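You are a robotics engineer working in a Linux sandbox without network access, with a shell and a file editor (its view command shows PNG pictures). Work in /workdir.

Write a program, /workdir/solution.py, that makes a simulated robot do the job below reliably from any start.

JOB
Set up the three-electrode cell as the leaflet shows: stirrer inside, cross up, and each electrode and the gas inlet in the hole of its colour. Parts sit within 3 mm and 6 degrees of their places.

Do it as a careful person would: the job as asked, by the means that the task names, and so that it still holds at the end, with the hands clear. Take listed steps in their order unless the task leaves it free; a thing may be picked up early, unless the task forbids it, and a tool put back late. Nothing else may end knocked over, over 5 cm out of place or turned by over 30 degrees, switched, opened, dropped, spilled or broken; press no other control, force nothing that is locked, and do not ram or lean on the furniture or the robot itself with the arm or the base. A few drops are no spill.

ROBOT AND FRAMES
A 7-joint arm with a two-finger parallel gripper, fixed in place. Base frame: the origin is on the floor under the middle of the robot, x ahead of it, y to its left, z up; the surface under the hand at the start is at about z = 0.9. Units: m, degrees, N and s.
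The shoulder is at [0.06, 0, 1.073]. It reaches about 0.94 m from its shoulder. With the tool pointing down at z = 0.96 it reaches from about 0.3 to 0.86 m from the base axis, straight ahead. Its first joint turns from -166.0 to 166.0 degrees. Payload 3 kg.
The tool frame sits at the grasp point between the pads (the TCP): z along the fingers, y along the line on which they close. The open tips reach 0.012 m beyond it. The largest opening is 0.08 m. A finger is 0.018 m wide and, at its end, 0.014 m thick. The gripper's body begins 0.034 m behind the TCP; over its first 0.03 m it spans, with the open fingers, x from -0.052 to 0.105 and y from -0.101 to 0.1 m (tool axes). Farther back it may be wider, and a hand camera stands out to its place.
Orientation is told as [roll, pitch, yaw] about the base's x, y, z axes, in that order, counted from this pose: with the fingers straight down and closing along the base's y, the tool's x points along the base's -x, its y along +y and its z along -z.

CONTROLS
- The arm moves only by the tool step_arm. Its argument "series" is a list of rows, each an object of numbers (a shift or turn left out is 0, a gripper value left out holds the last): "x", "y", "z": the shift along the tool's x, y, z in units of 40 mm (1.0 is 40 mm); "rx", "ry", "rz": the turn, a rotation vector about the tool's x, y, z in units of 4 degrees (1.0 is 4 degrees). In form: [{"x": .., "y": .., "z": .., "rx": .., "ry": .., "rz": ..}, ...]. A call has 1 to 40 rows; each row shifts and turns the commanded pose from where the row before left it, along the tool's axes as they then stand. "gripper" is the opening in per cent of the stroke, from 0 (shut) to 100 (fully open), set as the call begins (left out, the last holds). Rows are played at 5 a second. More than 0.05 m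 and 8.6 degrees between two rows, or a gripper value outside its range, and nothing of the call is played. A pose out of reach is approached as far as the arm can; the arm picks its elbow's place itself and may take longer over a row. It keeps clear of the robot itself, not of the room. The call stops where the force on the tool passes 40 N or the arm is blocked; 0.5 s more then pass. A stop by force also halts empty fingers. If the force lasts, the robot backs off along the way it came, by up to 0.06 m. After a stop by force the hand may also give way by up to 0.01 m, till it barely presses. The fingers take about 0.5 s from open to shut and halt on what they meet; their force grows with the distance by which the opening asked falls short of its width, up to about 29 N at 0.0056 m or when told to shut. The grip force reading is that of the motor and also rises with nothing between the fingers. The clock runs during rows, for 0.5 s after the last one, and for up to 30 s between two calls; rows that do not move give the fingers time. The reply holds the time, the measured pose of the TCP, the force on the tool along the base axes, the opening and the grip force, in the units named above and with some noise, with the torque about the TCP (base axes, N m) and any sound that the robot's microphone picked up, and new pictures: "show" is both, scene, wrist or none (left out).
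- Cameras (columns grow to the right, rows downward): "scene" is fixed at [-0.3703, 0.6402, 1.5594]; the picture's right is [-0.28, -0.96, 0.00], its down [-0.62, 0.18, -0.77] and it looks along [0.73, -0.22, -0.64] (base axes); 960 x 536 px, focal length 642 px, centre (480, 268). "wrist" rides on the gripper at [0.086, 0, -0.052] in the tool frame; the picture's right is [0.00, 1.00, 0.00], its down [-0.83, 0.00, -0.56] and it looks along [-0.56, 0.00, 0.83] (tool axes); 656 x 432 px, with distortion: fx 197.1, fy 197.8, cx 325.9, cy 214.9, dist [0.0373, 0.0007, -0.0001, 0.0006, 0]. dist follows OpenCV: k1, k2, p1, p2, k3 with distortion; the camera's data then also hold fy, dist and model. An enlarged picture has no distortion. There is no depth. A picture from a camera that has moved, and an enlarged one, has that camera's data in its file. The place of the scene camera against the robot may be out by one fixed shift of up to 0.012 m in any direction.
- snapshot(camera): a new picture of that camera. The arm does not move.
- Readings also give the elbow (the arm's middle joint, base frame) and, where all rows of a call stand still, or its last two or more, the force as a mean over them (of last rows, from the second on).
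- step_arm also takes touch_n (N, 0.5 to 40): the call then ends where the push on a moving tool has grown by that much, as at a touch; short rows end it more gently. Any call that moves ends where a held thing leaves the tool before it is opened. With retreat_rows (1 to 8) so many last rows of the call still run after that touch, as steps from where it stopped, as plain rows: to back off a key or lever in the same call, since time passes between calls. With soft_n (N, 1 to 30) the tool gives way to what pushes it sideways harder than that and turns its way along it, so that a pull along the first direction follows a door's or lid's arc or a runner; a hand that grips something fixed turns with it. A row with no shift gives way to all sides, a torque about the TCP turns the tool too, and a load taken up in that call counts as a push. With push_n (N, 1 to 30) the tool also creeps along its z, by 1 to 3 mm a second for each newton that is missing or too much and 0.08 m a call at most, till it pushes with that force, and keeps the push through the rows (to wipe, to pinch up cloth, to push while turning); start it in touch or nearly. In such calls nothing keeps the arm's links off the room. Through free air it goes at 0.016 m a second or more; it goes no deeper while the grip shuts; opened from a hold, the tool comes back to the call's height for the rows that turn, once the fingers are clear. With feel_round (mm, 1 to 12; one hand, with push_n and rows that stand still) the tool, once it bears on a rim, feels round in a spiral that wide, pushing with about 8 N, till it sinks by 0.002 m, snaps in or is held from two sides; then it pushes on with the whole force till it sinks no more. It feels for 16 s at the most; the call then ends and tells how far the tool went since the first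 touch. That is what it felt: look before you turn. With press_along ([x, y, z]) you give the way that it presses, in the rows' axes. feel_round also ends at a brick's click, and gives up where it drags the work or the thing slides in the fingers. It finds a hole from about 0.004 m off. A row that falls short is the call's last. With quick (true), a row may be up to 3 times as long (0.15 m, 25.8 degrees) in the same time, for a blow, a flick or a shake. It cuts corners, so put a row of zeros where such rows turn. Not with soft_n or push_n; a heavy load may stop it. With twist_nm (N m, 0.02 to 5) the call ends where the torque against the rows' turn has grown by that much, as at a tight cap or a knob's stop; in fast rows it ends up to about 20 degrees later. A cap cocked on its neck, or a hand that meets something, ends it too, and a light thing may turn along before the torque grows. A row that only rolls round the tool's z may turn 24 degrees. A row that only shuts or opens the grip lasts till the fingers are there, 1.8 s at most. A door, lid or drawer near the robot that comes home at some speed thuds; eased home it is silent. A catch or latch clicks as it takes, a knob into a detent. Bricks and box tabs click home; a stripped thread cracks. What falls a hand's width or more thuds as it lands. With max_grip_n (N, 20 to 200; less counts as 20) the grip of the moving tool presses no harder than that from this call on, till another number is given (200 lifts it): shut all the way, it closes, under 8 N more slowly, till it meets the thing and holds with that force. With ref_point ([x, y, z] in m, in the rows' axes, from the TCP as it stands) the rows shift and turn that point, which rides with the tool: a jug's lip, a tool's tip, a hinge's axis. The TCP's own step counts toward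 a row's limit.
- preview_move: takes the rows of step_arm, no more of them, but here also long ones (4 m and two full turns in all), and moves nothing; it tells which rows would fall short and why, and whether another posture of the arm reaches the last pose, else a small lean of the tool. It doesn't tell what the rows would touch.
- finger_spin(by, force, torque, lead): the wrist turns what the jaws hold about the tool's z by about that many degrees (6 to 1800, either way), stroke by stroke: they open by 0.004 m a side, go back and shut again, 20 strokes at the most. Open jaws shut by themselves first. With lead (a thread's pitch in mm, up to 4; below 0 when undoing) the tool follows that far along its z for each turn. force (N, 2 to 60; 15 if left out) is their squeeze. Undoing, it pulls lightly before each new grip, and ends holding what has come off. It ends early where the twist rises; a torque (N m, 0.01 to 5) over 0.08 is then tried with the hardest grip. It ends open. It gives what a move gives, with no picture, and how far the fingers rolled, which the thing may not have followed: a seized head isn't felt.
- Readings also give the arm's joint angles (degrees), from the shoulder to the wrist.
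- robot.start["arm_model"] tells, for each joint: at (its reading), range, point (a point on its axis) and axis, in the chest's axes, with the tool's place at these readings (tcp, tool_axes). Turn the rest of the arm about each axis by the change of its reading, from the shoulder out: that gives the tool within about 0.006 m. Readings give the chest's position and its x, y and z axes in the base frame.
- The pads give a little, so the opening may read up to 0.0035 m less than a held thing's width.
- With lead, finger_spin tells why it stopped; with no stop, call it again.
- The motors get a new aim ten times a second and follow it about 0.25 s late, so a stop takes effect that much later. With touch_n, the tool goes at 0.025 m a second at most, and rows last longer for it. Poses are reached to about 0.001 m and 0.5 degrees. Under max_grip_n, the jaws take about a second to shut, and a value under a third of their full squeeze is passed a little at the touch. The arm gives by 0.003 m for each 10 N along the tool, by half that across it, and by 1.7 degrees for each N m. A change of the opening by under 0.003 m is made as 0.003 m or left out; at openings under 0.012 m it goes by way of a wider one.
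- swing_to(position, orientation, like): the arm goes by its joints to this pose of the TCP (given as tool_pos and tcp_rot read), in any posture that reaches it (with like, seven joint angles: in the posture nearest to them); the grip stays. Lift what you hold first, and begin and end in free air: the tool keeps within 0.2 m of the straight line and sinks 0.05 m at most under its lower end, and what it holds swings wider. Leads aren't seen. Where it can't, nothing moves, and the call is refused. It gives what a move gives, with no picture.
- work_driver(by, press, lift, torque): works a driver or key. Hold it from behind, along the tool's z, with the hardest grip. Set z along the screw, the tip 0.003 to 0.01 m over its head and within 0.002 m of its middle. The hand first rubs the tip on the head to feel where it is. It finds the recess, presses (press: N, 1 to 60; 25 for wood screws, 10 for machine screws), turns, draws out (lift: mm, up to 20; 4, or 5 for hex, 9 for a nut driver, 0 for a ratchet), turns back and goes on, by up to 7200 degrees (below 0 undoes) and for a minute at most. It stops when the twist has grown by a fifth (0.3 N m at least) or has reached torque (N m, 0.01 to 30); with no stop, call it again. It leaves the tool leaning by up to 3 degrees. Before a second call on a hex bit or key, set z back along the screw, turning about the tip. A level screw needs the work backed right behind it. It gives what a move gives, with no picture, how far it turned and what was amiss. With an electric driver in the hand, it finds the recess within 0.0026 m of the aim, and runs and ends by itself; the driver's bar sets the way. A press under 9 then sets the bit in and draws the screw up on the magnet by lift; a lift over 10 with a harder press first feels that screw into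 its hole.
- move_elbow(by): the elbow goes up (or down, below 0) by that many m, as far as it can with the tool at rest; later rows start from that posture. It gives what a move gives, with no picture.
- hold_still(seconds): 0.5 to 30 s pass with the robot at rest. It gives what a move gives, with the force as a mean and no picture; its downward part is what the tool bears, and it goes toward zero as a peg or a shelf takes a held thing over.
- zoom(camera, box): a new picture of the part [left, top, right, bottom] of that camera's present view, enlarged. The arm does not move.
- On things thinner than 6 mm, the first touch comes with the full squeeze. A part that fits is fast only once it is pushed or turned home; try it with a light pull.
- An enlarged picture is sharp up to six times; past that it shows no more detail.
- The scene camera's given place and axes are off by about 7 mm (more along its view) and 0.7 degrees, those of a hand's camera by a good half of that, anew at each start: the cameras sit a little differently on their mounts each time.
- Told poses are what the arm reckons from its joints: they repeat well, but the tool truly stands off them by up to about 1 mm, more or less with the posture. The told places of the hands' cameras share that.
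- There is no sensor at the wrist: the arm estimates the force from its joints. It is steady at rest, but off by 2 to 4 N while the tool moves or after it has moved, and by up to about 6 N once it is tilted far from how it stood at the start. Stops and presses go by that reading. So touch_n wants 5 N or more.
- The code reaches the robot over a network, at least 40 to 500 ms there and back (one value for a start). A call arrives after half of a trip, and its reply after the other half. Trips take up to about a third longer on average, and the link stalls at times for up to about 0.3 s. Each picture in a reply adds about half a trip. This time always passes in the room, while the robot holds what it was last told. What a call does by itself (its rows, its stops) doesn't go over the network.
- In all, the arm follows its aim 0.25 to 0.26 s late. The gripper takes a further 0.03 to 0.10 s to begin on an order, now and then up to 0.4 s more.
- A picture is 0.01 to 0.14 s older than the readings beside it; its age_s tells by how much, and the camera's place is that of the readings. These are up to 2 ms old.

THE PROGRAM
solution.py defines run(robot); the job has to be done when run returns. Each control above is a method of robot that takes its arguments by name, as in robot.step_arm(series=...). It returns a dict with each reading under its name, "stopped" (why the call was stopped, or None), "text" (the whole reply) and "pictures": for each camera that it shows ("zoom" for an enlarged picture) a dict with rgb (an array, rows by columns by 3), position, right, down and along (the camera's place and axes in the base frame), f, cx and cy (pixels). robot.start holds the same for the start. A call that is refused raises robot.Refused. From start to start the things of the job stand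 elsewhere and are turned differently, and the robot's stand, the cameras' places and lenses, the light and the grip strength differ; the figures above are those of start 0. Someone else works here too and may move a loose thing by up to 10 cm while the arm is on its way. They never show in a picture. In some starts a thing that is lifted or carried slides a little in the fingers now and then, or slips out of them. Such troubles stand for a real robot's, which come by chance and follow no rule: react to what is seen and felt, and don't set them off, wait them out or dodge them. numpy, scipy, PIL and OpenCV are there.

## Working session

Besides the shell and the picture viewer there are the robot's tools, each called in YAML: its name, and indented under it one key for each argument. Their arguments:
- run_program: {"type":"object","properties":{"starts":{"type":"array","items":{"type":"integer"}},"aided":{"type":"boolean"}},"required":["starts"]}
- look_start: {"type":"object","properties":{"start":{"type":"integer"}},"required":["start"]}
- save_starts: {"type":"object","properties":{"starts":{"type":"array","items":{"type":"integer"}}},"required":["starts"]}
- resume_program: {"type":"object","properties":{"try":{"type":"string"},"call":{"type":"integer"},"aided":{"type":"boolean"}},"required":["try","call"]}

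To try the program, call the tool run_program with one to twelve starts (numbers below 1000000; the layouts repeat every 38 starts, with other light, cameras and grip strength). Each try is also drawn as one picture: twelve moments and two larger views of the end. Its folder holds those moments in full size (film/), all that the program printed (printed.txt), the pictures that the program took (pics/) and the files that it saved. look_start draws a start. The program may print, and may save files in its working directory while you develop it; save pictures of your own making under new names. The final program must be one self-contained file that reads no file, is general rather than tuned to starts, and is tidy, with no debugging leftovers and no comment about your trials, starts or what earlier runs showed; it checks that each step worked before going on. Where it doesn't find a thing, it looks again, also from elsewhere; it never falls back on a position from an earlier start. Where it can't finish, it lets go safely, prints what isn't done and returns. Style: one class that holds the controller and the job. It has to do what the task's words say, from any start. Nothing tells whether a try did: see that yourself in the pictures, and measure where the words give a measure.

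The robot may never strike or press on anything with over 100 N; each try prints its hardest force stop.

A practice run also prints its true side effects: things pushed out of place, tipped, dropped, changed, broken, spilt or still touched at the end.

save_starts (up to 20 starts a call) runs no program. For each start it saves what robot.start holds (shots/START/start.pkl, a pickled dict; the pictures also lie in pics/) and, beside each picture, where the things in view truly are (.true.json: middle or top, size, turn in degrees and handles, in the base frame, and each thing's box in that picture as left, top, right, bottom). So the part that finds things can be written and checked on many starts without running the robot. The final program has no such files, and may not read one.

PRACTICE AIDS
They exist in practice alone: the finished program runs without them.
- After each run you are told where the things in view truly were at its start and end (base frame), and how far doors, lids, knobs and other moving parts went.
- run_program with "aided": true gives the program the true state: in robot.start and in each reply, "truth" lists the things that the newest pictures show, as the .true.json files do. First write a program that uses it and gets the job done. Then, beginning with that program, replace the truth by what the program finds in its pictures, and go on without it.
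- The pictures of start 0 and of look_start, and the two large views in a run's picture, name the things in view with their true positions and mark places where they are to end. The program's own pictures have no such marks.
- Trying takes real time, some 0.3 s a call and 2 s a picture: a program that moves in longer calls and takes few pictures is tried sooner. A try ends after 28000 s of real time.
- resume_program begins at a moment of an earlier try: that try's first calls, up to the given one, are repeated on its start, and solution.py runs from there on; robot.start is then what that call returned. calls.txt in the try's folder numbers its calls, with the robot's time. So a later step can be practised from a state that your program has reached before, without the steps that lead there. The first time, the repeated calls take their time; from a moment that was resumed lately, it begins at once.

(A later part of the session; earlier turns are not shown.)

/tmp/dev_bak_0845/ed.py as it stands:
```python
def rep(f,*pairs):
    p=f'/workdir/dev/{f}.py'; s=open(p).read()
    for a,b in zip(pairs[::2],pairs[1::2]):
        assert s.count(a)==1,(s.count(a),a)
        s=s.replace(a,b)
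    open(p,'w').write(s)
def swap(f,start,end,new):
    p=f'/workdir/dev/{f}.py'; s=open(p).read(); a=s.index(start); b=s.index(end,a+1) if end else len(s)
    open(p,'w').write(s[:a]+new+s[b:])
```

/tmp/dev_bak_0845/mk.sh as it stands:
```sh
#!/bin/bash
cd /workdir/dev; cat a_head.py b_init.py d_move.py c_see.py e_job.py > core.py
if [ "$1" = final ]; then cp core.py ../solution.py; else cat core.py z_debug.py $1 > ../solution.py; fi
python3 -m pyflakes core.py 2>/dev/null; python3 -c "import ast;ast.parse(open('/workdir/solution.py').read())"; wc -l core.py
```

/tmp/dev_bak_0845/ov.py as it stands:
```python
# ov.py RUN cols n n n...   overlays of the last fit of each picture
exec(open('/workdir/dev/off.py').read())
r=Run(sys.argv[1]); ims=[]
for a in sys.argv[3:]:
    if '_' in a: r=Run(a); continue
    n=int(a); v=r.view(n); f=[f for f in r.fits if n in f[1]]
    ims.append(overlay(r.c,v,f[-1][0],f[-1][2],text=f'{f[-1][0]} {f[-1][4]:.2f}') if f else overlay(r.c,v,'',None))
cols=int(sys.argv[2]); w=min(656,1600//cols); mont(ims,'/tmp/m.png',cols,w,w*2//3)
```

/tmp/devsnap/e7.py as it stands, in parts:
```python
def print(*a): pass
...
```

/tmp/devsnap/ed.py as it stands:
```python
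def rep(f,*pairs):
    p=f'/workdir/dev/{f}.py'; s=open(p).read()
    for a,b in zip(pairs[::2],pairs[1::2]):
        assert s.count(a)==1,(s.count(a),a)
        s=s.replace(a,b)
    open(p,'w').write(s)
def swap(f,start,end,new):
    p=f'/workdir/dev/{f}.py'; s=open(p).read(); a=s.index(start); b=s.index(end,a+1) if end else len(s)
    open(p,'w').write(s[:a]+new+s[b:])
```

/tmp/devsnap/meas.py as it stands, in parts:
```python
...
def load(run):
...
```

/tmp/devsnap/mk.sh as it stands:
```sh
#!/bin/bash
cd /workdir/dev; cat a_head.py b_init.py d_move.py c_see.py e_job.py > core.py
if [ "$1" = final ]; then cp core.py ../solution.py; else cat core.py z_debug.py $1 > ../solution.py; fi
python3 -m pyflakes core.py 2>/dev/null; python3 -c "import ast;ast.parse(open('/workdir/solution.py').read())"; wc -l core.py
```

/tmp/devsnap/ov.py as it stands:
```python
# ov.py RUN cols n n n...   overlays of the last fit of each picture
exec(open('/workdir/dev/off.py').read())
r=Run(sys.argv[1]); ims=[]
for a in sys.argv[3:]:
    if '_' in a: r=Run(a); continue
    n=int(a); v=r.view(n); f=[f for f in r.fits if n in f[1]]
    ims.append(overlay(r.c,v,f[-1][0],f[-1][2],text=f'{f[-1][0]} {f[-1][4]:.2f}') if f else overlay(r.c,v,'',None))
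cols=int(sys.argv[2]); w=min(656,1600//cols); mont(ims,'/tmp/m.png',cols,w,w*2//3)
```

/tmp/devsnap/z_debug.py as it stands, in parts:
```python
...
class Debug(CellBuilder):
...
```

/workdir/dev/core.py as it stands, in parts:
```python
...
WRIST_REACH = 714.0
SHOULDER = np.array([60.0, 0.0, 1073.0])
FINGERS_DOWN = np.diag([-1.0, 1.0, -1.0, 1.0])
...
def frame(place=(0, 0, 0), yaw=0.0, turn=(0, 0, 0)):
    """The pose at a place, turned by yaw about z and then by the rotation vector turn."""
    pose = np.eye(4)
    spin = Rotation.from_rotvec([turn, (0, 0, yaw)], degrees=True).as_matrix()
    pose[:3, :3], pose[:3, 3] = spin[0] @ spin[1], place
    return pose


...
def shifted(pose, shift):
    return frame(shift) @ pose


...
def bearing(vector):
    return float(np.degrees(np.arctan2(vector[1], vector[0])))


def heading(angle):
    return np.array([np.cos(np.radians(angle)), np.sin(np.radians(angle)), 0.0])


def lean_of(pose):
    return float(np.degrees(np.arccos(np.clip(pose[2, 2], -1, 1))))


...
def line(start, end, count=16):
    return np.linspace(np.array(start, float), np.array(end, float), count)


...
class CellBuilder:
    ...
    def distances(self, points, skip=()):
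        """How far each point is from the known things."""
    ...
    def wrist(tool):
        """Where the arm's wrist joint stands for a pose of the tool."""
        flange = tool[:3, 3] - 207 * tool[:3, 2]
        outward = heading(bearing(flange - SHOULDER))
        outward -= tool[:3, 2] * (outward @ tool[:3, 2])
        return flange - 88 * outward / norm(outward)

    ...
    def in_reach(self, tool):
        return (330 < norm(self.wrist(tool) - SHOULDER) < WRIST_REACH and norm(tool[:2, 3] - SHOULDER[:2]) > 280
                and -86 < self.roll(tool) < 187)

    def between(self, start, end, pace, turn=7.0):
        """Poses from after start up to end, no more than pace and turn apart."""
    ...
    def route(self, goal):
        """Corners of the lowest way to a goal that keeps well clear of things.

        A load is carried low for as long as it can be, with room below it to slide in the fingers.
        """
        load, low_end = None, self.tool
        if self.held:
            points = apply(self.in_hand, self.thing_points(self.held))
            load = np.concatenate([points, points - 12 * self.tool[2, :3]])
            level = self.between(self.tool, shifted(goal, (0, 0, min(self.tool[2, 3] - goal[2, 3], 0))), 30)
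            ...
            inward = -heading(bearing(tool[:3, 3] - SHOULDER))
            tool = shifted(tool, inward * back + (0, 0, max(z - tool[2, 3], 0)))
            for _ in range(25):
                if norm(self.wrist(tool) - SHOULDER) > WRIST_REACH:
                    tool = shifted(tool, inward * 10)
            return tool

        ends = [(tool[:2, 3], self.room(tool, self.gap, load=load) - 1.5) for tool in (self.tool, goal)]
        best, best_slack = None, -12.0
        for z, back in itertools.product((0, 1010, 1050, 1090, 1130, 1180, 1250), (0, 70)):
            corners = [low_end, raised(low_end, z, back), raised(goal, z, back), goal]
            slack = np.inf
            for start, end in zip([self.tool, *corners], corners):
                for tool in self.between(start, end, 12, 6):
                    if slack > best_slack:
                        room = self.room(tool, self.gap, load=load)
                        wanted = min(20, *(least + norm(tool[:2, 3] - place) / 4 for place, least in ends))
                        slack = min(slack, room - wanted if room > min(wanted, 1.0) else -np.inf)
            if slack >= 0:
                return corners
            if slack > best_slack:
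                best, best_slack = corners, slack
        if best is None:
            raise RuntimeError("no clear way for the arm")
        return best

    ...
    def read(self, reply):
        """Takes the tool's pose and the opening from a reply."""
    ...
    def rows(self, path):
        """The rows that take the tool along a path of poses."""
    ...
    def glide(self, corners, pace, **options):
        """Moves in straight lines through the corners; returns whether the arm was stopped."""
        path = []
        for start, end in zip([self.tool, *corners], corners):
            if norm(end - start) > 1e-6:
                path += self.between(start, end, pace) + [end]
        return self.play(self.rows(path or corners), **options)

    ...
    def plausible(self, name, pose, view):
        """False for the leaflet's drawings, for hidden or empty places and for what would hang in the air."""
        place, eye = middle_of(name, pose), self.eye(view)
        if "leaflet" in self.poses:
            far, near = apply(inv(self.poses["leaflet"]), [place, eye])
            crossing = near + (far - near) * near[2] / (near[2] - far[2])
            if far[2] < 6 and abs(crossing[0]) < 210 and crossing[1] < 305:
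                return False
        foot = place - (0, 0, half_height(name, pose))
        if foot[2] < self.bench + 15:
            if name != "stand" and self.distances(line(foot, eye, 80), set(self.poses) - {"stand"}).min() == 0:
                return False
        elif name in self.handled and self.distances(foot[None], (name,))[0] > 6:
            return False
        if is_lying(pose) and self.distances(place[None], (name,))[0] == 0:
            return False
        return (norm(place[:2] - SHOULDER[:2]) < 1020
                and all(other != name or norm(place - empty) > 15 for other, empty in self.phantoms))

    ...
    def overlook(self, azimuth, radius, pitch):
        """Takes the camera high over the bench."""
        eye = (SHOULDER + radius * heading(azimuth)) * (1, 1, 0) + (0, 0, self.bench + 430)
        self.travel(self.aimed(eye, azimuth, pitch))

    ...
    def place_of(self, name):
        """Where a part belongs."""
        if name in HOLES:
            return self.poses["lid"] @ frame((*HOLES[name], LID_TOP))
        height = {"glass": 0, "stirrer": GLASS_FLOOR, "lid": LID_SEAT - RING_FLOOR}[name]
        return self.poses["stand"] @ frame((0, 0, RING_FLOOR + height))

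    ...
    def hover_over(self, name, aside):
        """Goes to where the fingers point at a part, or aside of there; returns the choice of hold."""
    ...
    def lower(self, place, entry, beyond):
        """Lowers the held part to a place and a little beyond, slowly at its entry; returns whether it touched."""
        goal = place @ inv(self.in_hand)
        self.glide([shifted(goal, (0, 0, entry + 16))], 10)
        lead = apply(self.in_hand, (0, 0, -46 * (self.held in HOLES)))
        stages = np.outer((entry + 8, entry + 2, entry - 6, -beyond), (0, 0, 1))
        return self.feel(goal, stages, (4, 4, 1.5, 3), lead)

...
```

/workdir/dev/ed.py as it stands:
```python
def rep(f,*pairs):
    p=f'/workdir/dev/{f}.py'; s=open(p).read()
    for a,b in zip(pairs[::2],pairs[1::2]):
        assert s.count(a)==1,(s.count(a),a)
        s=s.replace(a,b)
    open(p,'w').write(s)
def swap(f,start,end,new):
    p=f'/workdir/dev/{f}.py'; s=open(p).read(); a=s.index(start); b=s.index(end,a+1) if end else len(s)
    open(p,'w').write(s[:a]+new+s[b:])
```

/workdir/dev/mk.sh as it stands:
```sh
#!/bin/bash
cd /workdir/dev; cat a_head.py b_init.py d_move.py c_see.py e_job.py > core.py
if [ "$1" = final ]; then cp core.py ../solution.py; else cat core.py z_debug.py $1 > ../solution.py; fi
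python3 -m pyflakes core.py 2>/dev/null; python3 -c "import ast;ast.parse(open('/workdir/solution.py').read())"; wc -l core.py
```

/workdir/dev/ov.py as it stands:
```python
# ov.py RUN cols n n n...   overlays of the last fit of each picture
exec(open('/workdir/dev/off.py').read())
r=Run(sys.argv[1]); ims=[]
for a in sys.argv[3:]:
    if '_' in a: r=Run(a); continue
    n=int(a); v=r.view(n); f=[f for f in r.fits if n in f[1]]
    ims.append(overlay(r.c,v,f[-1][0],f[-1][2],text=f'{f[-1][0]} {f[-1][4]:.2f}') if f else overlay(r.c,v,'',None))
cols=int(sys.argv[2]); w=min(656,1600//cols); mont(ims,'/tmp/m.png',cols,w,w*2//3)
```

run_program:
  starts: [77,115,73,74,75,70,59,60,61,63,65,66]
  aided: true

```text
start 77: the program ran to its end; ended at 564 s after 307 calls; force stops 0; side effects: none; picture: runs/038_start77/film.png
truly, at the start (base frame, m): cell stand middle [0.423, 0.515, 0.957], turned -38.0 degrees; glass cell middle [0.357, 0.637, 0.93], turned -57.0 degrees; stirrer disc middle [0.45, 0.825, 0.907], turned 22.0 degrees; cell lid middle [0.27, 0.582, 0.909], turned -116.0 degrees; reference electrode middle [0.497, 0.421, 0.953], turned -33.0 degrees; working electrode middle [0.531, 0.399, 0.953], turned -33.0 degrees; gas inlet middle [0.564, 0.377, 0.954], turned -33.0 degrees; counter electrode middle [0.598, 0.356, 0.953], turned -33.0 degrees
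truly, at the end (base frame, m): cell stand middle [0.423, 0.515, 0.957], turned -38.0 degrees; glass cell middle [0.418, 0.51, 0.96], turned 50.0 degrees; stirrer disc middle [0.419, 0.511, 0.94], turned -39.0 degrees; cell lid middle [0.427, 0.522, 0.992], turned -39.0 degrees; reference electrode middle [0.416, 0.527, 0.995], turned 8.0 degrees; working electrode middle [0.401, 0.509, 0.995], turned -76.0 degrees; gas inlet middle [0.435, 0.512, 0.996], turned 38.0 degrees; counter electrode middle [0.42, 0.493, 0.995], turned -26.0 degrees; electrode holder middle [0.547, 0.388, 0.93], turned -33.0 degrees; electrode cell leaflet middle [0.645, 0.633, 1.033], turned -36.0 degrees
draw stirrer [-69.5 -40.1] 0.0 slant 50
draw stirrer [-70.8 -39.4] -0.0 slant 45
relay stirrer
The cell is set up.
cpu 62 t 563 calls 307

start 115: the program ran to its end; ended at 636 s after 304 calls; force stops 0; side effects: none; picture: runs/038_start115/film.png
truly, at the start (base frame, m): cell stand middle [0.423, 0.515, 0.957], turned -38.0 degrees; glass cell middle [0.357, 0.637, 0.93], turned -57.0 degrees; stirrer disc middle [0.45, 0.825, 0.907], turned 22.0 degrees; cell lid middle [0.27, 0.582, 0.909], turned -116.0 degrees; reference electrode middle [0.497, 0.421, 0.953], turned -33.0 degrees; working electrode middle [0.531, 0.399, 0.953], turned -33.0 degrees; gas inlet middle [0.564, 0.377, 0.954], turned -33.0 degrees; counter electrode middle [0.598, 0.356, 0.953], turned -33.0 degrees; lid rest middle [0.278, 0.73, 0.903], turned -45.0 degrees; electrode holder middle [0.547, 0.388, 0.93], turned -33.0 degrees; electrode cell leaflet middle [0.645, 0.633, 1.033], turned -36.0 degrees
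truly, at the end (base frame, m): cell stand middle [0.423, 0.515, 0.957], turned -38.0 degrees; glass cell middle [0.418, 0.51, 0.96], turned 135.0 degrees; stirrer disc middle [0.418, 0.51, 0.94], turned -127.0 degrees; cell lid middle [0.428, 0.521, 0.992], turned -38.0 degrees; reference electrode middle [0.417, 0.527, 0.995], turned 109.0 degrees; working electrode middle [0.402, 0.508, 0.995], turned -77.0 degrees; gas inlet middle [0.436, 0.512, 0.996], turned 39.0 degrees; counter electrode middle [0.42, 0.493, 0.995], turned -15.0 degrees; electrode holder middle [0.547, 0.388, 0.93], turned -33.0 degrees; electrode cell leaflet middle [0.645, 0.633, 1.033], turned -36.0 degrees
Trouble: the fingers did not close on the glass as they should.
draw stirrer [-69.4 -39.9] -0.0 slant 50
relay stirrer
The cell is set up.
cpu 148 t 636 calls 304

start 73: the program ran to its end; ended at 435 s after 292 calls; force stops 0; side effects: none; picture: runs/038_start73/film.png
truly, at the start (base frame, m): cell stand middle [0.211, 0.509, 0.957], turned -55.0 degrees; glass cell middle [0.257, 0.681, 0.93], turned 116.0 degrees; stirrer disc middle [0.097, 0.858, 0.907], turned 88.0 degrees; cell lid middle [0.05, 0.56, 0.909], turned 1.0 degrees; reference electrode middle [0.391, 0.361, 0.953], turned -7.0 degrees; working electrode middle [0.431, 0.356, 0.953], turned -7.0 degrees; gas inlet middle [0.47, 0.351, 0.954], turned -7.0 degrees; counter electrode middle [0.51, 0.346, 0.953], turned -7.0 degrees; electrode holder middle [0.451, 0.353, 0.93], turned -7.0 degrees
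truly, at the end (base frame, m): cell stand middle [0.211, 0.509, 0.957], turned -55.0 degrees; glass cell middle [0.205, 0.506, 0.96], turned -130.0 degrees; stirrer disc middle [0.204, 0.507, 0.94], turned -55.0 degrees; cell lid middle [0.217, 0.514, 0.992], turned -56.0 degrees; reference electrode middle [0.208, 0.523, 0.995], turned 106.0 degrees; working electrode middle [0.189, 0.509, 0.995], turned 112.0 degrees; gas inlet middle [0.222, 0.503, 0.996], turned 67.0 degrees; counter electrode middle [0.201, 0.489, 0.995], turned -18.0 degrees; lid rest middle [0.136, 0.73, 0.903], turned -45.0 degrees; electrode cell leaflet middle [0.529, 0.647, 1.033], turned -40.0 degrees
relay stirrer
not in red
The cell is set up.
cpu 49 t 435 calls 292

start 74: the program ran to its end; ended at 590 s after 311 calls; force stops 0; side effects: none; picture: runs/038_start74/film.png
truly, at the start (base frame, m): cell stand middle [0.71, 0.039, 0.957], turned -100.0 degrees; glass cell middle [0.799, 0.173, 0.93], turned 36.0 degrees; stirrer disc middle [0.831, 0.297, 0.907], turned 22.0 degrees; cell lid middle [0.676, 0.401, 0.913], turned 14.0 degrees; reference electrode middle [0.727, -0.139, 0.953], turned -108.0 degrees; working electrode middle [0.714, -0.177, 0.953], turned -108.0 degrees; gas inlet middle [0.702, -0.215, 0.954], turned -108.0 degrees; counter electrode middle [0.69, -0.253, 0.953], turned -108.0 degrees; electrode holder middle [0.708, -0.196, 0.93], turned -108.0 degrees
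truly, at the end (base frame, m): cell stand middle [0.711, 0.039, 0.957], turned -100.0 degrees; glass cell middle [0.704, 0.04, 0.96], turned 152.0 degrees; stirrer disc middle [0.703, 0.04, 0.94], turned -9.0 degrees; cell lid middle [0.719, 0.038, 0.992], turned -99.0 degrees; reference electrode middle [0.718, 0.05, 0.995], turned -52.0 degrees; working electrode middle [0.694, 0.054, 0.995], turned -153.0 degrees; gas inlet middle [0.714, 0.027, 0.996], turned -128.0 degrees; counter electrode middle [0.691, 0.031, 0.995], turned -102.0 degrees; electrode holder middle [0.708, -0.196, 0.93], turned -108.0 degrees
relay stirrer
Trouble: the lid slipped out of the fingers.
feel lid
The cell is set up.
cpu 59 t 590 calls 311

start 75: the program ran to its end; ended at 408 s after 246 calls; force stops 0; side effects: none; picture: runs/038_start75/film.png
truly, at the start (base frame, m): cell stand middle [0.458, 0.51, 0.957], turned 126.0 degrees; glass cell middle [0.39, 0.646, 0.93], turned -113.0 degrees; stirrer disc middle [0.338, 0.594, 0.907], turned -79.0 degrees; cell lid middle [0.301, 0.805, 0.915], turned -156.0 degrees; reference electrode middle [0.613, 0.48, 0.953], turned -78.0 degrees; working electrode middle [0.621, 0.441, 0.953], turned -78.0 degrees; gas inlet middle [0.629, 0.402, 0.954], turned -78.0 degrees; counter electrode middle [0.637, 0.363, 0.953], turned -78.0 degrees
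truly, at the end (base frame, m): cell stand middle [0.458, 0.51, 0.957], turned 126.0 degrees; glass cell middle [0.464, 0.514, 0.96], turned -111.0 degrees; stirrer disc middle [0.464, 0.515, 0.94], turned -54.0 degrees; cell lid middle [0.452, 0.506, 0.992], turned 128.0 degrees; reference electrode middle [0.461, 0.498, 0.995], turned -26.0 degrees; working electrode middle [0.48, 0.513, 0.995], turned -136.0 degrees; gas inlet middle [0.447, 0.517, 0.996], turned -74.0 degrees; counter electrode middle [0.466, 0.532, 0.995], turned -76.0 degrees; electrode holder middle [0.625, 0.422, 0.93], turned -79.0 degrees
The cell is set up.
cpu 41 t 407 calls 246

start 70: the program ran to its end; ended at 410 s after 271 calls; force stops 0; side effects: none; picture: runs/038_start70/film.png
truly, at the start (base frame, m): cell stand middle [0.427, 0.391, 0.957], turned -51.0 degrees; glass cell middle [0.281, 0.314, 0.93], turned -88.0 degrees; stirrer disc middle [0.256, 0.759, 0.907], turned 93.0 degrees; cell lid middle [0.169, 0.491, 0.909], turned -159.0 degrees; reference electrode middle [0.439, 0.208, 0.953], turned -36.0 degrees; working electrode middle [0.472, 0.184, 0.953], turned -36.0 degrees; gas inlet middle [0.504, 0.16, 0.954], turned -36.0 degrees; counter electrode middle [0.536, 0.136, 0.953], turned -36.0 degrees; lid rest middle [0.243, 0.624, 0.903], turned -45.0 degrees
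truly, at the end (base frame, m): cell stand middle [0.427, 0.391, 0.957], turned -51.0 degrees; glass cell middle [0.422, 0.387, 0.96], turned 27.0 degrees; stirrer disc middle [0.422, 0.387, 0.94], turned 40.0 degrees; cell lid middle [0.433, 0.396, 0.992], turned -52.0 degrees; reference electrode middle [0.423, 0.404, 0.995], turned 93.0 degrees; working electrode middle [0.404, 0.389, 0.995], turned -73.0 degrees; gas inlet middle [0.438, 0.385, 0.996], turned 37.0 degrees; counter electrode middle [0.419, 0.37, 0.995], turned -23.0 degrees; electrode cell leaflet middle [0.617, 0.5, 1.033], turned -44.0 degrees; electrode holder middle [0.488, 0.172, 0.93], turned -37.0 degrees
Trouble: the glass is not where it was.
The cell is set up.
cpu 67 t 410 calls 271

start 59: the program ran to its end; ended at 399 s after 241 calls; force stops 0; side effects: none; picture: runs/038_start59/film.png
truly, at the start (base frame, m): cell stand middle [0.416, 0.329, 0.957], turned 34.0 degrees; glass cell middle [0.136, 0.538, 0.93], turned 76.0 degrees; stirrer disc middle [0.319, 0.654, 0.907], turned 152.0 degrees; cell lid middle [0.344, 0.531, 0.909], turned 141.0 degrees; reference electrode middle [0.542, 0.416, 0.953], turned -40.0 degrees; working electrode middle [0.572, 0.39, 0.953], turned -40.0 degrees; gas inlet middle [0.603, 0.365, 0.954], turned -40.0 degrees; counter electrode middle [0.633, 0.339, 0.953], turned -40.0 degrees; electrode holder middle [0.587, 0.378, 0.93], turned -40.0 degrees; electrode cell leaflet middle [0.548, 0.66, 1.033], turned -44.0 degrees
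truly, at the end (base frame, m): cell stand middle [0.416, 0.329, 0.957], turned 34.0 degrees; glass cell middle [0.42, 0.323, 0.96], turned -36.0 degrees; stirrer disc middle [0.42, 0.324, 0.94], turned -146.0 degrees; cell lid middle [0.412, 0.335, 0.992], turned 33.0 degrees; reference electrode middle [0.403, 0.326, 0.995], turned 4.0 degrees; working electrode middle [0.417, 0.306, 0.995], turned -11.0 degrees; gas inlet middle [0.424, 0.339, 0.996], turned 62.0 degrees; counter electrode middle [0.437, 0.319, 0.995], turned 48.0 degrees; electrode holder middle [0.587, 0.378, 0.93], turned -40.0 degrees; electrode cell leaflet middle [0.548, 0.66, 1.033], turned -44.0 degrees
The cell is set up.
cpu 40 t 399 calls 241

start 60: the program ran to its end; ended at 423 s after 266 calls; force stops 0; side effects: none; picture: runs/038_start60/film.png
truly, at the start (base frame, m): cell stand middle [0.302, 0.502, 0.957], turned 25.0 degrees; glass cell middle [0.417, 0.302, 0.93], turned 30.0 degrees; stirrer disc middle [0.399, 0.428, 0.907], turned 168.0 degrees; cell lid middle [0.393, 0.806, 0.912], turned -64.0 degrees; reference electrode middle [0.469, 0.455, 0.953], turned -44.0 degrees; working electrode middle [0.498, 0.427, 0.953], turned -44.0 degrees; gas inlet middle [0.526, 0.4, 0.954], turned -44.0 degrees; counter electrode middle [0.555, 0.372, 0.953], turned -44.0 degrees; electrode holder middle [0.512, 0.414, 0.93], turned -44.0 degrees
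truly, at the end (base frame, m): cell stand middle [0.301, 0.502, 0.957], turned 26.0 degrees; glass cell middle [0.304, 0.496, 0.96], turned 60.0 degrees; stirrer disc middle [0.303, 0.494, 0.94], turned 115.0 degrees; cell lid middle [0.297, 0.508, 0.992], turned 26.0 degrees; reference electrode middle [0.288, 0.501, 0.995], turned -118.0 degrees; working electrode middle [0.298, 0.479, 0.995], turned -23.0 degrees; gas inlet middle [0.309, 0.511, 0.996], turned -68.0 degrees; counter electrode middle [0.32, 0.489, 0.995], turned 27.0 degrees; electrode holder middle [0.512, 0.413, 0.93], turned -44.0 degrees; lid rest middle [0.356, 0.715, 0.903], turned -33.0 degrees; electrode cell leaflet middle [0.636, 0.534, 1.033], turned -46.0 degrees
relay stirrer
Trouble: the stirrer slipped out of the fingers.
feel lid
The cell is set up.
cpu 59 t 423 calls 266

start 61: the program ran to its end; ended at 452 s after 273 calls; force stops 0; side effects: none; picture: runs/038_start61/film.png
truly, at the start (base frame, m): cell stand middle [0.423, 0.46, 0.957], turned 100.0 degrees; glass cell middle [0.366, 0.603, 0.93], turned -48.0 degrees; stirrer disc middle [0.157, 0.625, 0.907], turned -144.0 degrees; cell lid middle [0.24, 0.531, 0.909], turned -83.0 degrees; reference electrode middle [0.558, 0.381, 0.953], turned -80.0 degrees; working electrode middle [0.565, 0.341, 0.953], turned -80.0 degrees; gas inlet middle [0.572, 0.302, 0.954], turned -80.0 degrees; counter electrode middle [0.579, 0.263, 0.953], turned -80.0 degrees; lid rest middle [0.243, 0.695, 0.903], turned -45.0 degrees
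truly, at the end (base frame, m): cell stand middle [0.423, 0.46, 0.957], turned 100.0 degrees; glass cell middle [0.43, 0.461, 0.96], turned -78.0 degrees; stirrer disc middle [0.431, 0.46, 0.94], turned -170.0 degrees; cell lid middle [0.416, 0.459, 0.992], turned 100.0 degrees; reference electrode middle [0.421, 0.447, 0.995], turned -51.0 degrees; working electrode middle [0.445, 0.451, 0.995], turned 25.0 degrees; gas inlet middle [0.417, 0.471, 0.996], turned -80.0 degrees; counter electrode middle [0.44, 0.475, 0.995], turned -111.0 degrees; electrode cell leaflet middle [0.637, 0.605, 1.033], turned -44.0 degrees; electrode holder middle [0.569, 0.322, 0.93], turned -80.0 degrees
draw stirrer [0.6 3.3] 2.0 slant 0
Trouble: the counter electrode slipped out of the fingers.
The cell is set up.
cpu 55 t 452 calls 273

start 63: the program ran to its end; ended at 387 s after 262 calls; force stops 0; side effects: none; picture: runs/038_start63/film.png
truly, at the start (base frame, m): cell stand middle [0.541, 0.535, 0.957], turned 130.0 degrees; glass cell middle [0.384, 0.428, 0.93], turned -11.0 degrees; stirrer disc middle [0.352, 0.633, 0.907], turned 36.0 degrees; cell lid middle [0.307, 0.72, 0.915], turned -105.0 degrees; reference electrode middle [0.641, 0.389, 0.953], turned -52.0 degrees; working electrode middle [0.665, 0.358, 0.953], turned -52.0 degrees; gas inlet middle [0.69, 0.326, 0.954], turned -52.0 degrees; counter electrode middle [0.715, 0.295, 0.953], turned -52.0 degrees
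truly, at the end (base frame, m): cell stand middle [0.541, 0.535, 0.957], turned 130.0 degrees; glass cell middle [0.546, 0.539, 0.96], turned -1.0 degrees; stirrer disc middle [0.546, 0.539, 0.94], turned 40.0 degrees; cell lid middle [0.534, 0.53, 0.992], turned 130.0 degrees; reference electrode middle [0.544, 0.522, 0.995], turned 100.0 degrees; working electrode middle [0.562, 0.538, 0.995], turned -97.0 degrees; gas inlet middle [0.529, 0.54, 0.996], turned 38.0 degrees; counter electrode middle [0.547, 0.556, 0.995], turned -47.0 degrees; electrode holder middle [0.678, 0.342, 0.93], turned -52.0 degrees
Trouble: the lid slipped out of the fingers.
The cell is set up.
cpu 49 t 387 calls 262

start 65: the program ran to its end; ended at 447 s after 241 calls; force stops 0; side effects: none; picture: runs/038_start65/film.png
truly, at the start (base frame, m): cell stand middle [0.281, 0.632, 0.957], turned 49.0 degrees; glass cell middle [0.351, 0.421, 0.93], turned 64.0 degrees; stirrer disc middle [0.319, 0.501, 0.907], turned -172.0 degrees; cell lid middle [0.081, 0.735, 0.915], turned 7.0 degrees; reference electrode middle [0.505, 0.462, 0.953], turned -60.0 degrees; working electrode middle [0.525, 0.428, 0.953], turned -60.0 degrees; gas inlet middle [0.545, 0.393, 0.954], turned -60.0 degrees; counter electrode middle [0.565, 0.358, 0.953], turned -60.0 degrees; lid rest middle [0.119, 0.75, 0.903], turned -65.0 degrees
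truly, at the end (base frame, m): cell stand middle [0.281, 0.632, 0.957], turned 49.0 degrees; glass cell middle [0.286, 0.627, 0.96], turned -17.0 degrees; stirrer disc middle [0.286, 0.627, 0.94], turned 138.0 degrees; cell lid middle [0.275, 0.637, 0.992], turned 49.0 degrees; reference electrode middle [0.269, 0.626, 0.995], turned 98.0 degrees; working electrode middle [0.287, 0.61, 0.995], turned -16.0 degrees; gas inlet middle [0.285, 0.644, 0.996], turned -36.0 degrees; counter electrode middle [0.302, 0.628, 0.995], turned 35.0 degrees; electrode cell leaflet middle [0.549, 0.69, 1.033], turned -40.0 degrees; lid rest middle [0.119, 0.75, 0.903], turned -65.0 degrees
The cell is set up.
cpu 46 t 446 calls 241

start 66: the program ran to its end; ended at 357 s after 243 calls; force stops 0; side effects: none; picture: runs/038_start66/film.png
truly, at the start (base frame, m): cell stand middle [0.406, 0.444, 0.957], turned -115.0 degrees; glass cell middle [0.134, 0.544, 0.93], turned 96.0 degrees; stirrer disc middle [0.269, 0.53, 0.907], turned -155.0 degrees; cell lid middle [0.315, 0.604, 0.909], turned -117.0 degrees; reference electrode middle [0.539, 0.378, 0.953], turned -41.0 degrees; working electrode middle [0.569, 0.351, 0.953], turned -41.0 degrees; gas inlet middle [0.599, 0.325, 0.954], turned -41.0 degrees; counter electrode middle [0.63, 0.299, 0.953], turned -41.0 degrees; lid rest middle [0.243, 0.695, 0.903], turned -45.0 degrees
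truly, at the end (base frame, m): cell stand middle [0.406, 0.444, 0.957], turned -115.0 degrees; glass cell middle [0.4, 0.447, 0.96], turned 126.0 degrees; stirrer disc middle [0.4, 0.447, 0.94], turned -115.0 degrees; cell lid middle [0.414, 0.441, 0.992], turned -115.0 degrees; reference electrode middle [0.416, 0.453, 0.995], turned -67.0 degrees; working electrode middle [0.395, 0.463, 0.995], turned 29.0 degrees; gas inlet middle [0.406, 0.431, 0.996], turned 4.0 degrees; counter electrode middle [0.385, 0.442, 0.995], turned -101.0 degrees; electrode cell leaflet middle [0.561, 0.615, 1.033], turned -40.0 degrees; electrode holder middle [0.584, 0.338, 0.93], turned -41.0 degrees
The cell is set up.
cpu 42 t 357 calls 243
```

```bash
cd /workdir; awk '/===== glass/{p=1} /===== stirrer/{p=0} p' runs/038_start70/log.txt | grep -E "glass|PRINT|#2[0-9] " | cut -c1-130 | head -24; python3 dev/ov.py 038_start70 3 17 18 19 20 23 2>&1 | tail -3
```

```text
===== glass
spot glass [19, 20, 21, 22] 63 ERR None
  #23 t52 rows 7  [ 251.1  555.3 1268.5] [-0.2, 3.2, 70.9] F [-0.9, 0.8, 0.2] w 0.0801 0.1  err [ 0.5 -0.7 -0.5] [-0.2 -0.2 -0. ]
spot glass [24, 25, 26, 27] 29 ERR -114.1 192.2 0.3 lean 0.0/0
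  #28 t61 rows 8  [  91.8  506.4 1041.1] [0.2, -0.1, 89.8] F [0.6, 1.1, 2.6] w 0.0801 0.1  err [ 0.2 -0.1  0.8] [ 0.2  0.1 -0.2]
  #29 t62 rows 4 {'gripper': 100.0} [  92.   506.5 1041.3] [0.2, -0.1, 89.8] F [0.6, 1.2, 2.6] w 0.0801 0.0 mean force: [0.66, 1.1
spot glass [30] 3 ERR None
PRINT Trouble: the glass is not where it was.
===== glass
spot glass [34, 35, 36, 37] 59 ERR None
spot glass [39, 40, 41, 42] 31 ERR None
spot glass [44, 45, 46, 47] 34 ERR None
spot glass [49, 50, 51, 52] 28 ERR 0.0 0.7 0.3 lean 0.0/0
spot glass [55] 4 ERR -0.2 -0.5 0.3 lean 0.0/0
grip glass r 384 roll 5 slant 10 80 True room 21.0
spot glass [57] 2 ERR -0.0 -0.3 0.3 lean 0.0/0
fit glass [55, 57] share 0.70 moved [-0.1  0.  -0.1] ERR -0.1 -0.3 0.2 lean 0.2/0
see glass 64 [ 0.3 -0.5  0.2] [0.1 0.1 0. ] prior ERR 0.1 -0.4 0.2 lean 0.2/0
see glass 68 [-0.2 -0.5  0.1] [-0.  0. -0.] prior ERR -0.4 0.0 -0.0 lean 0.3/0
fit seated glass [77] share 0.94 moved [ 0. -0.  0.] ERR -0.7 -0.1 0.3 lean 0.0/0
                ~~~~~~^^^
  File "<string>", line 15, in view
KeyError: 17
```

View /tmp/m.png

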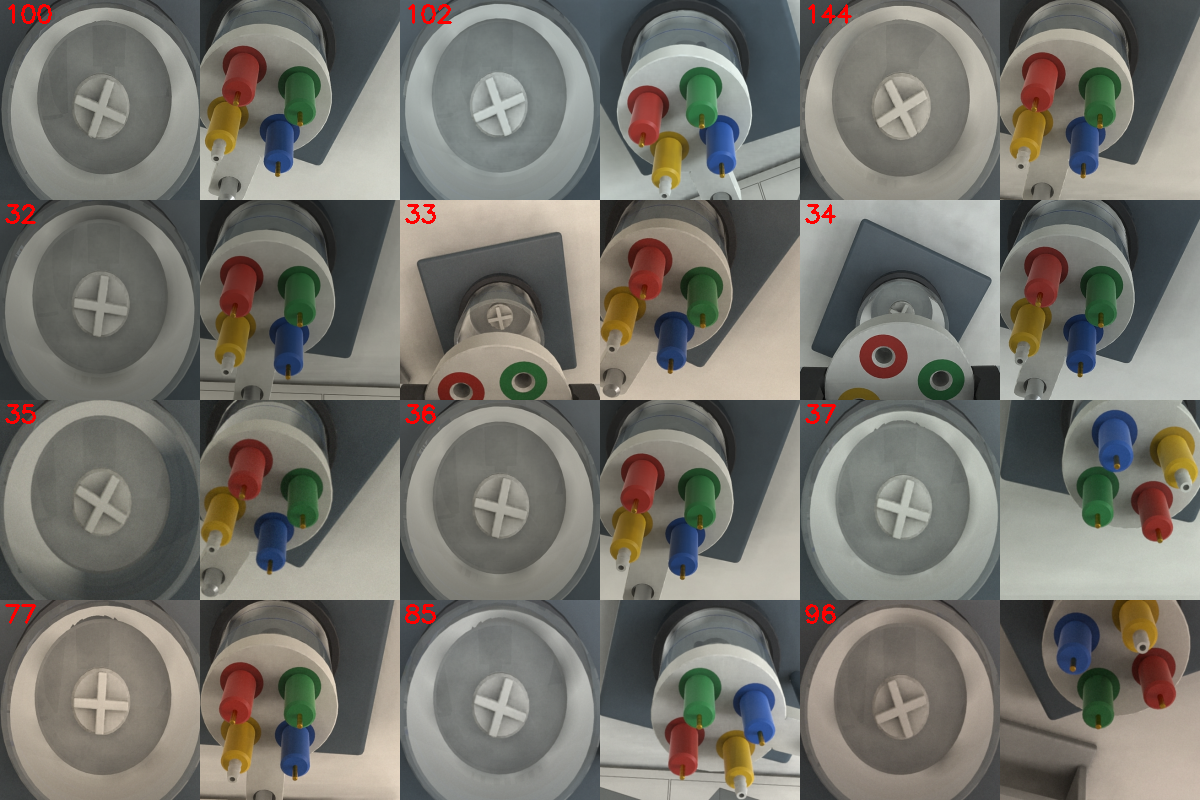

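```bash
cd /workdir/dev; python3 - <<'EOF'
from ed import *
rep('c_see','''            if name != "stand" and self.distances(line(foot, eye, 80), set(self.poses) - {"stand"}).min() == 0:
''','''            hiding = {"stand", "lid"} if name == "glass" else {"stand"} - {name}
            if self.distances(line(foot, eye, 80), set(self.poses) - hiding).min() == 0:
''')
EOF
cat > ../solution.py <<'EOF'
def run(robot):
    print(robot.start["text"])
EOF
```

```text
(no output)
```

resume_program:
  try: "037_start77"
  call: 76

```text
start 77: the program ran to its end; ended at 181 s after 0 calls; force stops 0; side effects: none; picture: runs/039_start77/film.png
truly, at the start (base frame, m): cell stand middle [0.423, 0.515, 0.957], turned -38.0 degrees; glass cell middle [0.357, 0.637, 0.93], turned -57.0 degrees; stirrer disc middle [0.45, 0.825, 0.907], turned 22.0 degrees; cell lid middle [0.27, 0.582, 0.909], turned -116.0 degrees; reference electrode middle [0.497, 0.421, 0.953], turned -33.0 degrees; working electrode middle [0.531, 0.399, 0.953], turned -33.0 degrees; gas inlet middle [0.564, 0.377, 0.954], turned -33.0 degrees; counter electrode middle [0.598, 0.356, 0.953], turned -33.0 degrees
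truly, at the end (base frame, m): cell stand middle [0.423, 0.515, 0.957], turned -38.0 degrees; glass cell middle [0.418, 0.51, 0.96], turned 55.0 degrees; stirrer disc middle [0.422, 0.808, 0.907], turned 22.0 degrees; cell lid middle [0.27, 0.582, 0.909], turned -116.0 degrees; reference electrode middle [0.497, 0.421, 0.953], turned -33.0 degrees; working electrode middle [0.531, 0.399, 0.953], turned -33.0 degrees; gas inlet middle [0.564, 0.377, 0.954], turned -33.0 degrees; counter electrode middle [0.598, 0.356, 0.953], turned -33.0 degrees; lid rest middle [0.278, 0.73, 0.903], turned -45.0 degrees; safety goggles middle [0.552, 1.004, 0.937], turned 140.0 degrees; electrode cell leaflet middle [0.645, 0.633, 1.033], turned -36.0 degrees; box of nitrile gloves middle [0.357, 1.206, 0.933], turned 137.0 degrees; wash bottle middle [0.727, 0.87, 1.005], turned 165.0 degrees
t: 180.5
tool_pos: [0.3062, 0.8258, 1.0035]
tcp_rot: [-0.2, -19.5, 92.2]
force: [-0.7, -0.7, -1.3]
ft_torque: [0.15, 0.02, -0.19]
grip_width: 0.0799
finger_force: 0.1
joint angles: [71.0, 68.1, 4.1, 25.8, 2.8, 67.7, -20.8]
elbow: [0.16, 0.3081, 1.1149]
out of reach, approached as far as the arm can: row 7 (row 7: the arm is stretched; short by 0.002 m and 4.0 degrees)
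joints allow a turn about the tool's z of: [140.0, -190.0]
chest position: [0.0, -0.0001, 1.0729]
chest axes: [[1.0, -0.0001, 0.0], [0.0001, 1.0, 0.0], [0.0, 0.0, 1.0]]
```

```bash
cd /workdir; dev/mk.sh; cat /tmp/mc2.py
```

```text
1407 core.py
exec(open('/tmp/mc.py').read().split("if __name__")[0])
from multiprocessing import Pool
W=pickle.load(open('/tmp/worlds.pkl','rb'))
class Sim(CellBuilder):
    def travel(s,goal): s.route(goal); s.tool=goal
def trial(a):
    k,j,who=a; rng=np.random.default_rng(1000*k+j); c=Sim(_rb); c.poses=dict(W[k]); c.feet=[p[:2,3] for p in c.poses.values()]; out=[]
    if who: jiggle(c,who,rng)
    c.overlook(bearing(c.poses['stand'][:3,3]-SHOULDER),480,3)
    for name in STEPS:
        if who not in ('stand',name): 
            c.poses[name]=c.place_of(name); continue
        try:
            for t in range(5):
                c.gap=80; c.overlook(bearing(c.poses['stand'][:3,3]-SHOULDER),480,3)
                c.hover_over(name,True); grip,op,place=c.hover_over(name,False)
                if place is not None: out.append(f'{name}:draw'); c.poses[name]=place; continue
                c.picked_from=c.poses.pop(name); c.tool=shifted(c.picked_from@grip,(0,0,71 if name in HOLES else 30)); c.held=name; c.in_hand=inv(grip); c.gap=GRIPS[name][1]
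                s=c.seatings(name,c.in_hand)
                if s:
                    c.travel(shifted(s[0][1],(0,0,HOVERS.get(name,68)))@inv(c.in_hand)); c.held=None; c.poses[name]=c.place_of(name); c.tool=s[0][1]@inv(c.in_hand)@frame((0,0,-60))
                    c.go_to_see(apply(c.poses[name],(0,0,SOLIDS[name][0][5])),170,{"glass":12,"stirrer":6}.get(name,30)); break
                p=next(c.resting_places(),None); out.append(f'{name}:relay')
                if p is None: raise RuntimeError('no resting place')
                c.travel(shifted(p,(0,0,30))@inv(c.in_hand)); c.poses[name]=p; c.held=None
            else: raise RuntimeError('loop')
        except RuntimeError as e:
            out.append(f'FAIL {name}: {e}'); c.held=None; c.poses[name]=c.place_of(name)
    return f'{k} {j} {who} r{norm(W[k][who][:2,3]-SHOULDER[:2]):.0f}' +f' stand r{norm(c.poses["stand"][:2,3]-SHOULDER[:2]):.0f} '+' '.join(out)
if __name__=='__main__':
    jobs=eval(sys.argv[1])
    with Pool(2) as p:
        for l in p.imap_unordered(trial,jobs): print(l,flush=True)
```

```bash
cd /workdir; cat > /tmp/r1.py <<'EOF'
exec(open('/tmp/mc.py').read().split("if __name__")[0])
from multiprocessing import Pool
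W=pickle.load(open('/tmp/worlds.pkl','rb'))
class Sim(CellBuilder):
    worst=0
    def travel(s,goal):
        cs=s.route(goal)
        for a,b in zip([s.tool,*cs],cs):
            for t in s.between(a,b,12,6): s.worst=max(s.worst,norm(s.wrist(t)-SHOULDER))
        s.tool=goal
def trial(j):
    rng=np.random.default_rng(j); c=Sim(_rb); c.poses=dict(W[1]); c.gap=80; out=''
    p=c.poses['stirrer'].copy(); p[:2,3]=np.array([422,808])+rng.normal(0,[8,8])-rng.uniform(0,1)*np.array([30,30])*(j%2); c.poses['stirrer']=p; c.poses['glass']=c.place_of('glass')
    try:
        c.overlook(bearing(c.poses['stand'][:3,3]-SHOULDER),480,3); c.hover_over('stirrer',True)
        c.poses['stirrer']=shifted(p,(*rng.normal(0,1.5,2),0)); c.hover_over('stirrer',False)
    except RuntimeError as e: out=str(e)
    return f'{c.worst:.0f}{out}'
if __name__=='__main__':
    with Pool(2) as p: print(p.map(trial,range(24)))
EOF
time python3 /tmp/r1.py; cd dev; python3 - <<'EOF'
from ed import *
rep('d_move','''                        slack = min(slack, room - wanted if room > min(wanted, 1.0) else -np.inf)
''','''                        slack = min(slack, room - wanted if room > min(wanted, 1.0) else -np.inf,
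                                    WRIST_REACH + 2 - norm(self.wrist(tool) - SHOULDER))
''','''"""Corners of the lowest way to a goal that keeps well clear of things.''','''"""Corners of the lowest way to a goal that stays in reach and keeps well clear of things.''')
EOF
./mk.sh; time python3 /tmp/r1.py
```

```text
['783', '683', '688', '686', '689', '699', '698', '686', '684', '693', '694', '690', '709', '663', '720', '697', '684', '694', '693', '688', '679', '689', '691', '690']
1408 core.py
['717', '683', '688', '686', '689', '699', '698', '686', '684', '693', '694', '690', '709', '663', '712', '697', '684', '694', '693', '688', '679', '689', '691', '690']
real	0m30.958s
user	0m58.479s
sys	0m0.209s

real	0m28.113s
user	0m53.676s
sys	0m0.137s
```

```bash
cd /workdir/dev; python3 - <<'EOF'
from ed import *
rep('d_move','''                                    WRIST_REACH + 2 - norm(self.wrist(tool) - SHOULDER))
''','''                                    reach - norm(self.wrist(tool) - SHOULDER))
''','''        best, best_slack = None, -12.0
''','''        reach = max(norm(self.wrist(self.tool) - SHOULDER), WRIST_REACH) + 2
        best, best_slack = None, -12.0
''')
EOF
./mk.sh; cd ..; sed -n 1,30p /tmp/mc.py | head -20; python3 -c "
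import pickle; print(len(pickle.load(open('/tmp/worlds.pkl','rb'))))"; time python3 /tmp/mc2.py "[(k,5,'stand') for k in range(32)]" > /tmp/mc4.txt; grep -c . /tmp/mc4.txt; grep FAIL /tmp/mc4.txt
```

```text
1409 core.py
exec(open('/workdir/dev/off.py').read())
sys.path.insert(0,'/tmp'); from lay import load
def truth(k):
    T=load(k)
    for d in sorted(glob.glob('/workdir/runs/*/views.pkl')):
        if int(d.split('start')[1].split('/')[0])%38==k and any(NAMES[n] not in T for n in NAMES):
            try: m=pickle.load(open(d,'rb'))[0]
            except Exception: continue
            for v in m[:14]:
                for n,t in v.get('truth',{}).items(): T.setdefault(n,t)
    return T
EXTRA={20:(471,665,-59),21:(548,660,-44),22:(636,534,-46),23:(637,605,-44),24:(466,678,-45),26:(325,779,8),27:(549,690,-40),28:(561,615,-40),29:(523,758,-46),30:(755,643,-50),31:(536,749,-45),25:(690,690,-45)}
def world(k):
    T=truth(k); c=CellBuilder(_rb)
    if NAMES['leaflet'] not in T and k in EXTRA: T[NAMES['leaflet']]=dict(centre=[EXTRA[k][0]/1e3,EXTRA[k][1]/1e3,1],yaw=EXTRA[k][2],foot_top_z=[.9,1])
    for n in NAMES:
        if NAMES[n] in T and n!='holder': c.poses[n]=true_pose(n,T)
    if 'leaflet' in c.poses: c.poses['leaflet']=c.poses['leaflet']@frame(turn=(LEAFLET_LEAN,0,0))
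    c.place_holder(); c.feet=[p[:2,3] for p in c.poses.values()]
    return c
32
32
20 5 stand r451 stand r364 stirrer:relay FAIL stirrer: no resting place
real	4m59.341s
user	9m50.923s
sys	0m0.168s
```

```bash
cd /workdir; cat > dev/x8.py <<'EOF'
def _run(s):
    s.glide([shifted(s.tool, (0, 0, max(1255 - s.tool[2, 3], 0)))], 40)
    for az in (60,0):
      s.overlook(az,480,3)
      for r in (380,350,320,290):
        out=[]
        for roll in (-70,0,90,180):
            for z,pitch in ((985,0),(1060,0),(925,0)):
                goal=frame((*(SHOULDER+r*heading(az))[:2],z),az+roll)@FINGERS_DOWN
                path=s.between(s.tool,goal,60,14)
                t=s.robot.r.preview_move(series=s.rows(path))['text']
                bad=[l for l in t.split('\n') if 'short' in l]
                out.append(f'{roll}/{z}/{norm(s.wrist(goal)-SHOULDER):.0f}:'+('ok' if not bad or 'no row' in t.lower() else bad[0][:70]))
        builtins.print(az,r,[o for o in out if not o.endswith('ok')] or out[:3])
    builtins.print(t)
Debug.run=_run
EOF
dev/mk.sh x8.py
```

```text
1409 core.py
```

run_program:
  starts: [20]
  aided: true

```text
start 20: the program ran to its end; ended at 29 s after 99 calls; force stops 0; side effects: none; picture: runs/040_start20/film.png
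truly, at the start (base frame, m): cell stand middle [0.25, 0.402, 0.957], turned 175.0 degrees; glass cell middle [0.183, 0.616, 0.93], turned 58.0 degrees; stirrer disc middle [0.003, 0.594, 0.907], turned 109.0 degrees; cell lid middle [0.129, 0.509, 0.909], turned 97.0 degrees; reference electrode middle [0.35, 0.509, 0.953], turned -45.0 degrees; working electrode middle [0.378, 0.481, 0.953], turned -45.0 degrees; gas inlet middle [0.406, 0.453, 0.954], turned -45.0 degrees; counter electrode middle [0.434, 0.425, 0.953], turned -45.0 degrees
truly, at the end (base frame, m): cell stand middle [0.25, 0.402, 0.957], turned 175.0 degrees; glass cell middle [0.183, 0.616, 0.93], turned 58.0 degrees; stirrer disc middle [0.003, 0.594, 0.907], turned 109.0 degrees; cell lid middle [0.129, 0.509, 0.909], turned 97.0 degrees; reference electrode middle [0.35, 0.509, 0.953], turned -45.0 degrees; working electrode middle [0.378, 0.481, 0.953], turned -45.0 degrees; gas inlet middle [0.406, 0.453, 0.954], turned -45.0 degrees; counter electrode middle [0.434, 0.425, 0.953], turned -45.0 degrees
60 380 ['-70/985/315:ok', '-70/1060/351:ok', '-70/925/298:ok']
60 350 ['-70/985/288:ok', '-70/1060/326:ok', '-70/925/269:ok']
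60 320 ['-70/985/261:ok', '-70/1060/302:ok', '-70/925/239:ok']
60 290 ['-70/985/234:ok', '-70/1060/280:ok', '-70/925/210:ok']
0 380 ['-70/985/315:ok', '-70/1060/351:ok', '-70/925/298:ok']
0 350 ['-70/985/288:ok', '-70/1060/326:ok', '-70/925/269:ok']
0 320 ['-70/985/261:ok', '-70/1060/302:ok', '-70/925/239:ok']
0 290 ['-70/985/234:ok', '-70/1060/280:ok', '-70/925/210:ok']
every row is in reach
cpu 0 t 18 calls 3
```

```bash
cd /workdir; cat > dev/x8.py <<'EOF'
def _run(s):
    s.glide([shifted(s.tool, (0, 0, max(1255 - s.tool[2, 3], 0)))], 40)
    rng=np.random.default_rng(0); res=[]
    s.overlook(55,480,3)
    while len(res)<220:
        az=55+rng.uniform(-25,25); r=rng.uniform(290,560); roll=rng.uniform(-85,186); z=rng.uniform(915,1120)
        goal=frame((*(SHOULDER+r*heading(az))[:2],z),az+roll)@frame(turn=(0,rng.uniform(-55,55),0))@FINGERS_DOWN
        d=norm(s.wrist(goal)-SHOULDER)
        if not 240<d<340 or not -86<s.roll(goal)<187: continue
        t=s.robot.r.preview_move(series=s.rows(s.between(s.tool,goal,40,10)))['text']
        res.append((round(d),t.startswith('every row is in reach'),round(r),round(roll),round(z),round(180-lean_of(goal)),t[:110]))
    for lo in range(240,340,20): builtins.print(lo,sum(x[1] for x in res if lo<=x[0]<lo+20),sum(1 for x in res if lo<=x[0]<lo+20))
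    for x in sorted([x for x in res if not x[1]])[-14:]: builtins.print(x)
Debug.run=_run
EOF
dev/mk.sh x8.py
```

```text
1409 core.py
```

run_program:
  starts: [20]
  aided: true

```text
start 20: the program ran to its end; ended at 54 s after 222 calls; force stops 0; side effects: none; picture: runs/041_start20/film.png
truly, at the start (base frame, m): cell stand middle [0.25, 0.402, 0.957], turned 175.0 degrees; glass cell middle [0.183, 0.616, 0.93], turned 58.0 degrees; stirrer disc middle [0.003, 0.594, 0.907], turned 109.0 degrees; cell lid middle [0.129, 0.509, 0.909], turned 97.0 degrees; reference electrode middle [0.35, 0.509, 0.953], turned -45.0 degrees; working electrode middle [0.378, 0.481, 0.953], turned -45.0 degrees; gas inlet middle [0.406, 0.453, 0.954], turned -45.0 degrees; counter electrode middle [0.434, 0.425, 0.953], turned -45.0 degrees
truly, at the end (base frame, m): cell stand middle [0.25, 0.402, 0.957], turned 175.0 degrees; glass cell middle [0.183, 0.616, 0.93], turned 58.0 degrees; stirrer disc middle [0.003, 0.594, 0.907], turned 109.0 degrees; cell lid middle [0.129, 0.509, 0.909], turned 97.0 degrees; reference electrode middle [0.35, 0.509, 0.953], turned -45.0 degrees; working electrode middle [0.378, 0.481, 0.953], turned -45.0 degrees; gas inlet middle [0.406, 0.453, 0.954], turned -45.0 degrees; counter electrode middle [0.434, 0.425, 0.953], turned -45.0 degrees; electrode holder middle [0.392, 0.467, 0.93], turned -45.0 degrees; electrode cell leaflet middle [0.471, 0.665, 1.033], turned -59.0 degrees
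240 38 38
260 47 47
280 33 33
300 61 61
320 41 41
cpu 1 t 4 calls 2
```

```bash
cd /workdir/dev; python3 - <<'EOF'
from ed import *
rep('d_move','return (330 < norm(','return (260 < norm(')
EOF
./mk.sh; cd ..; python3 /tmp/mc2.py "[(20,5,'stand'),(20,6,'stand'),(20,7,'stand'),(24,5,'stand')]"
```

```text
1409 core.py
20 5 stand r451 stand r364 
20 6 stand r451 stand r442 
20 7 stand r451 stand r425 
24 5 stand r519 stand r454 stirrer:relay
```

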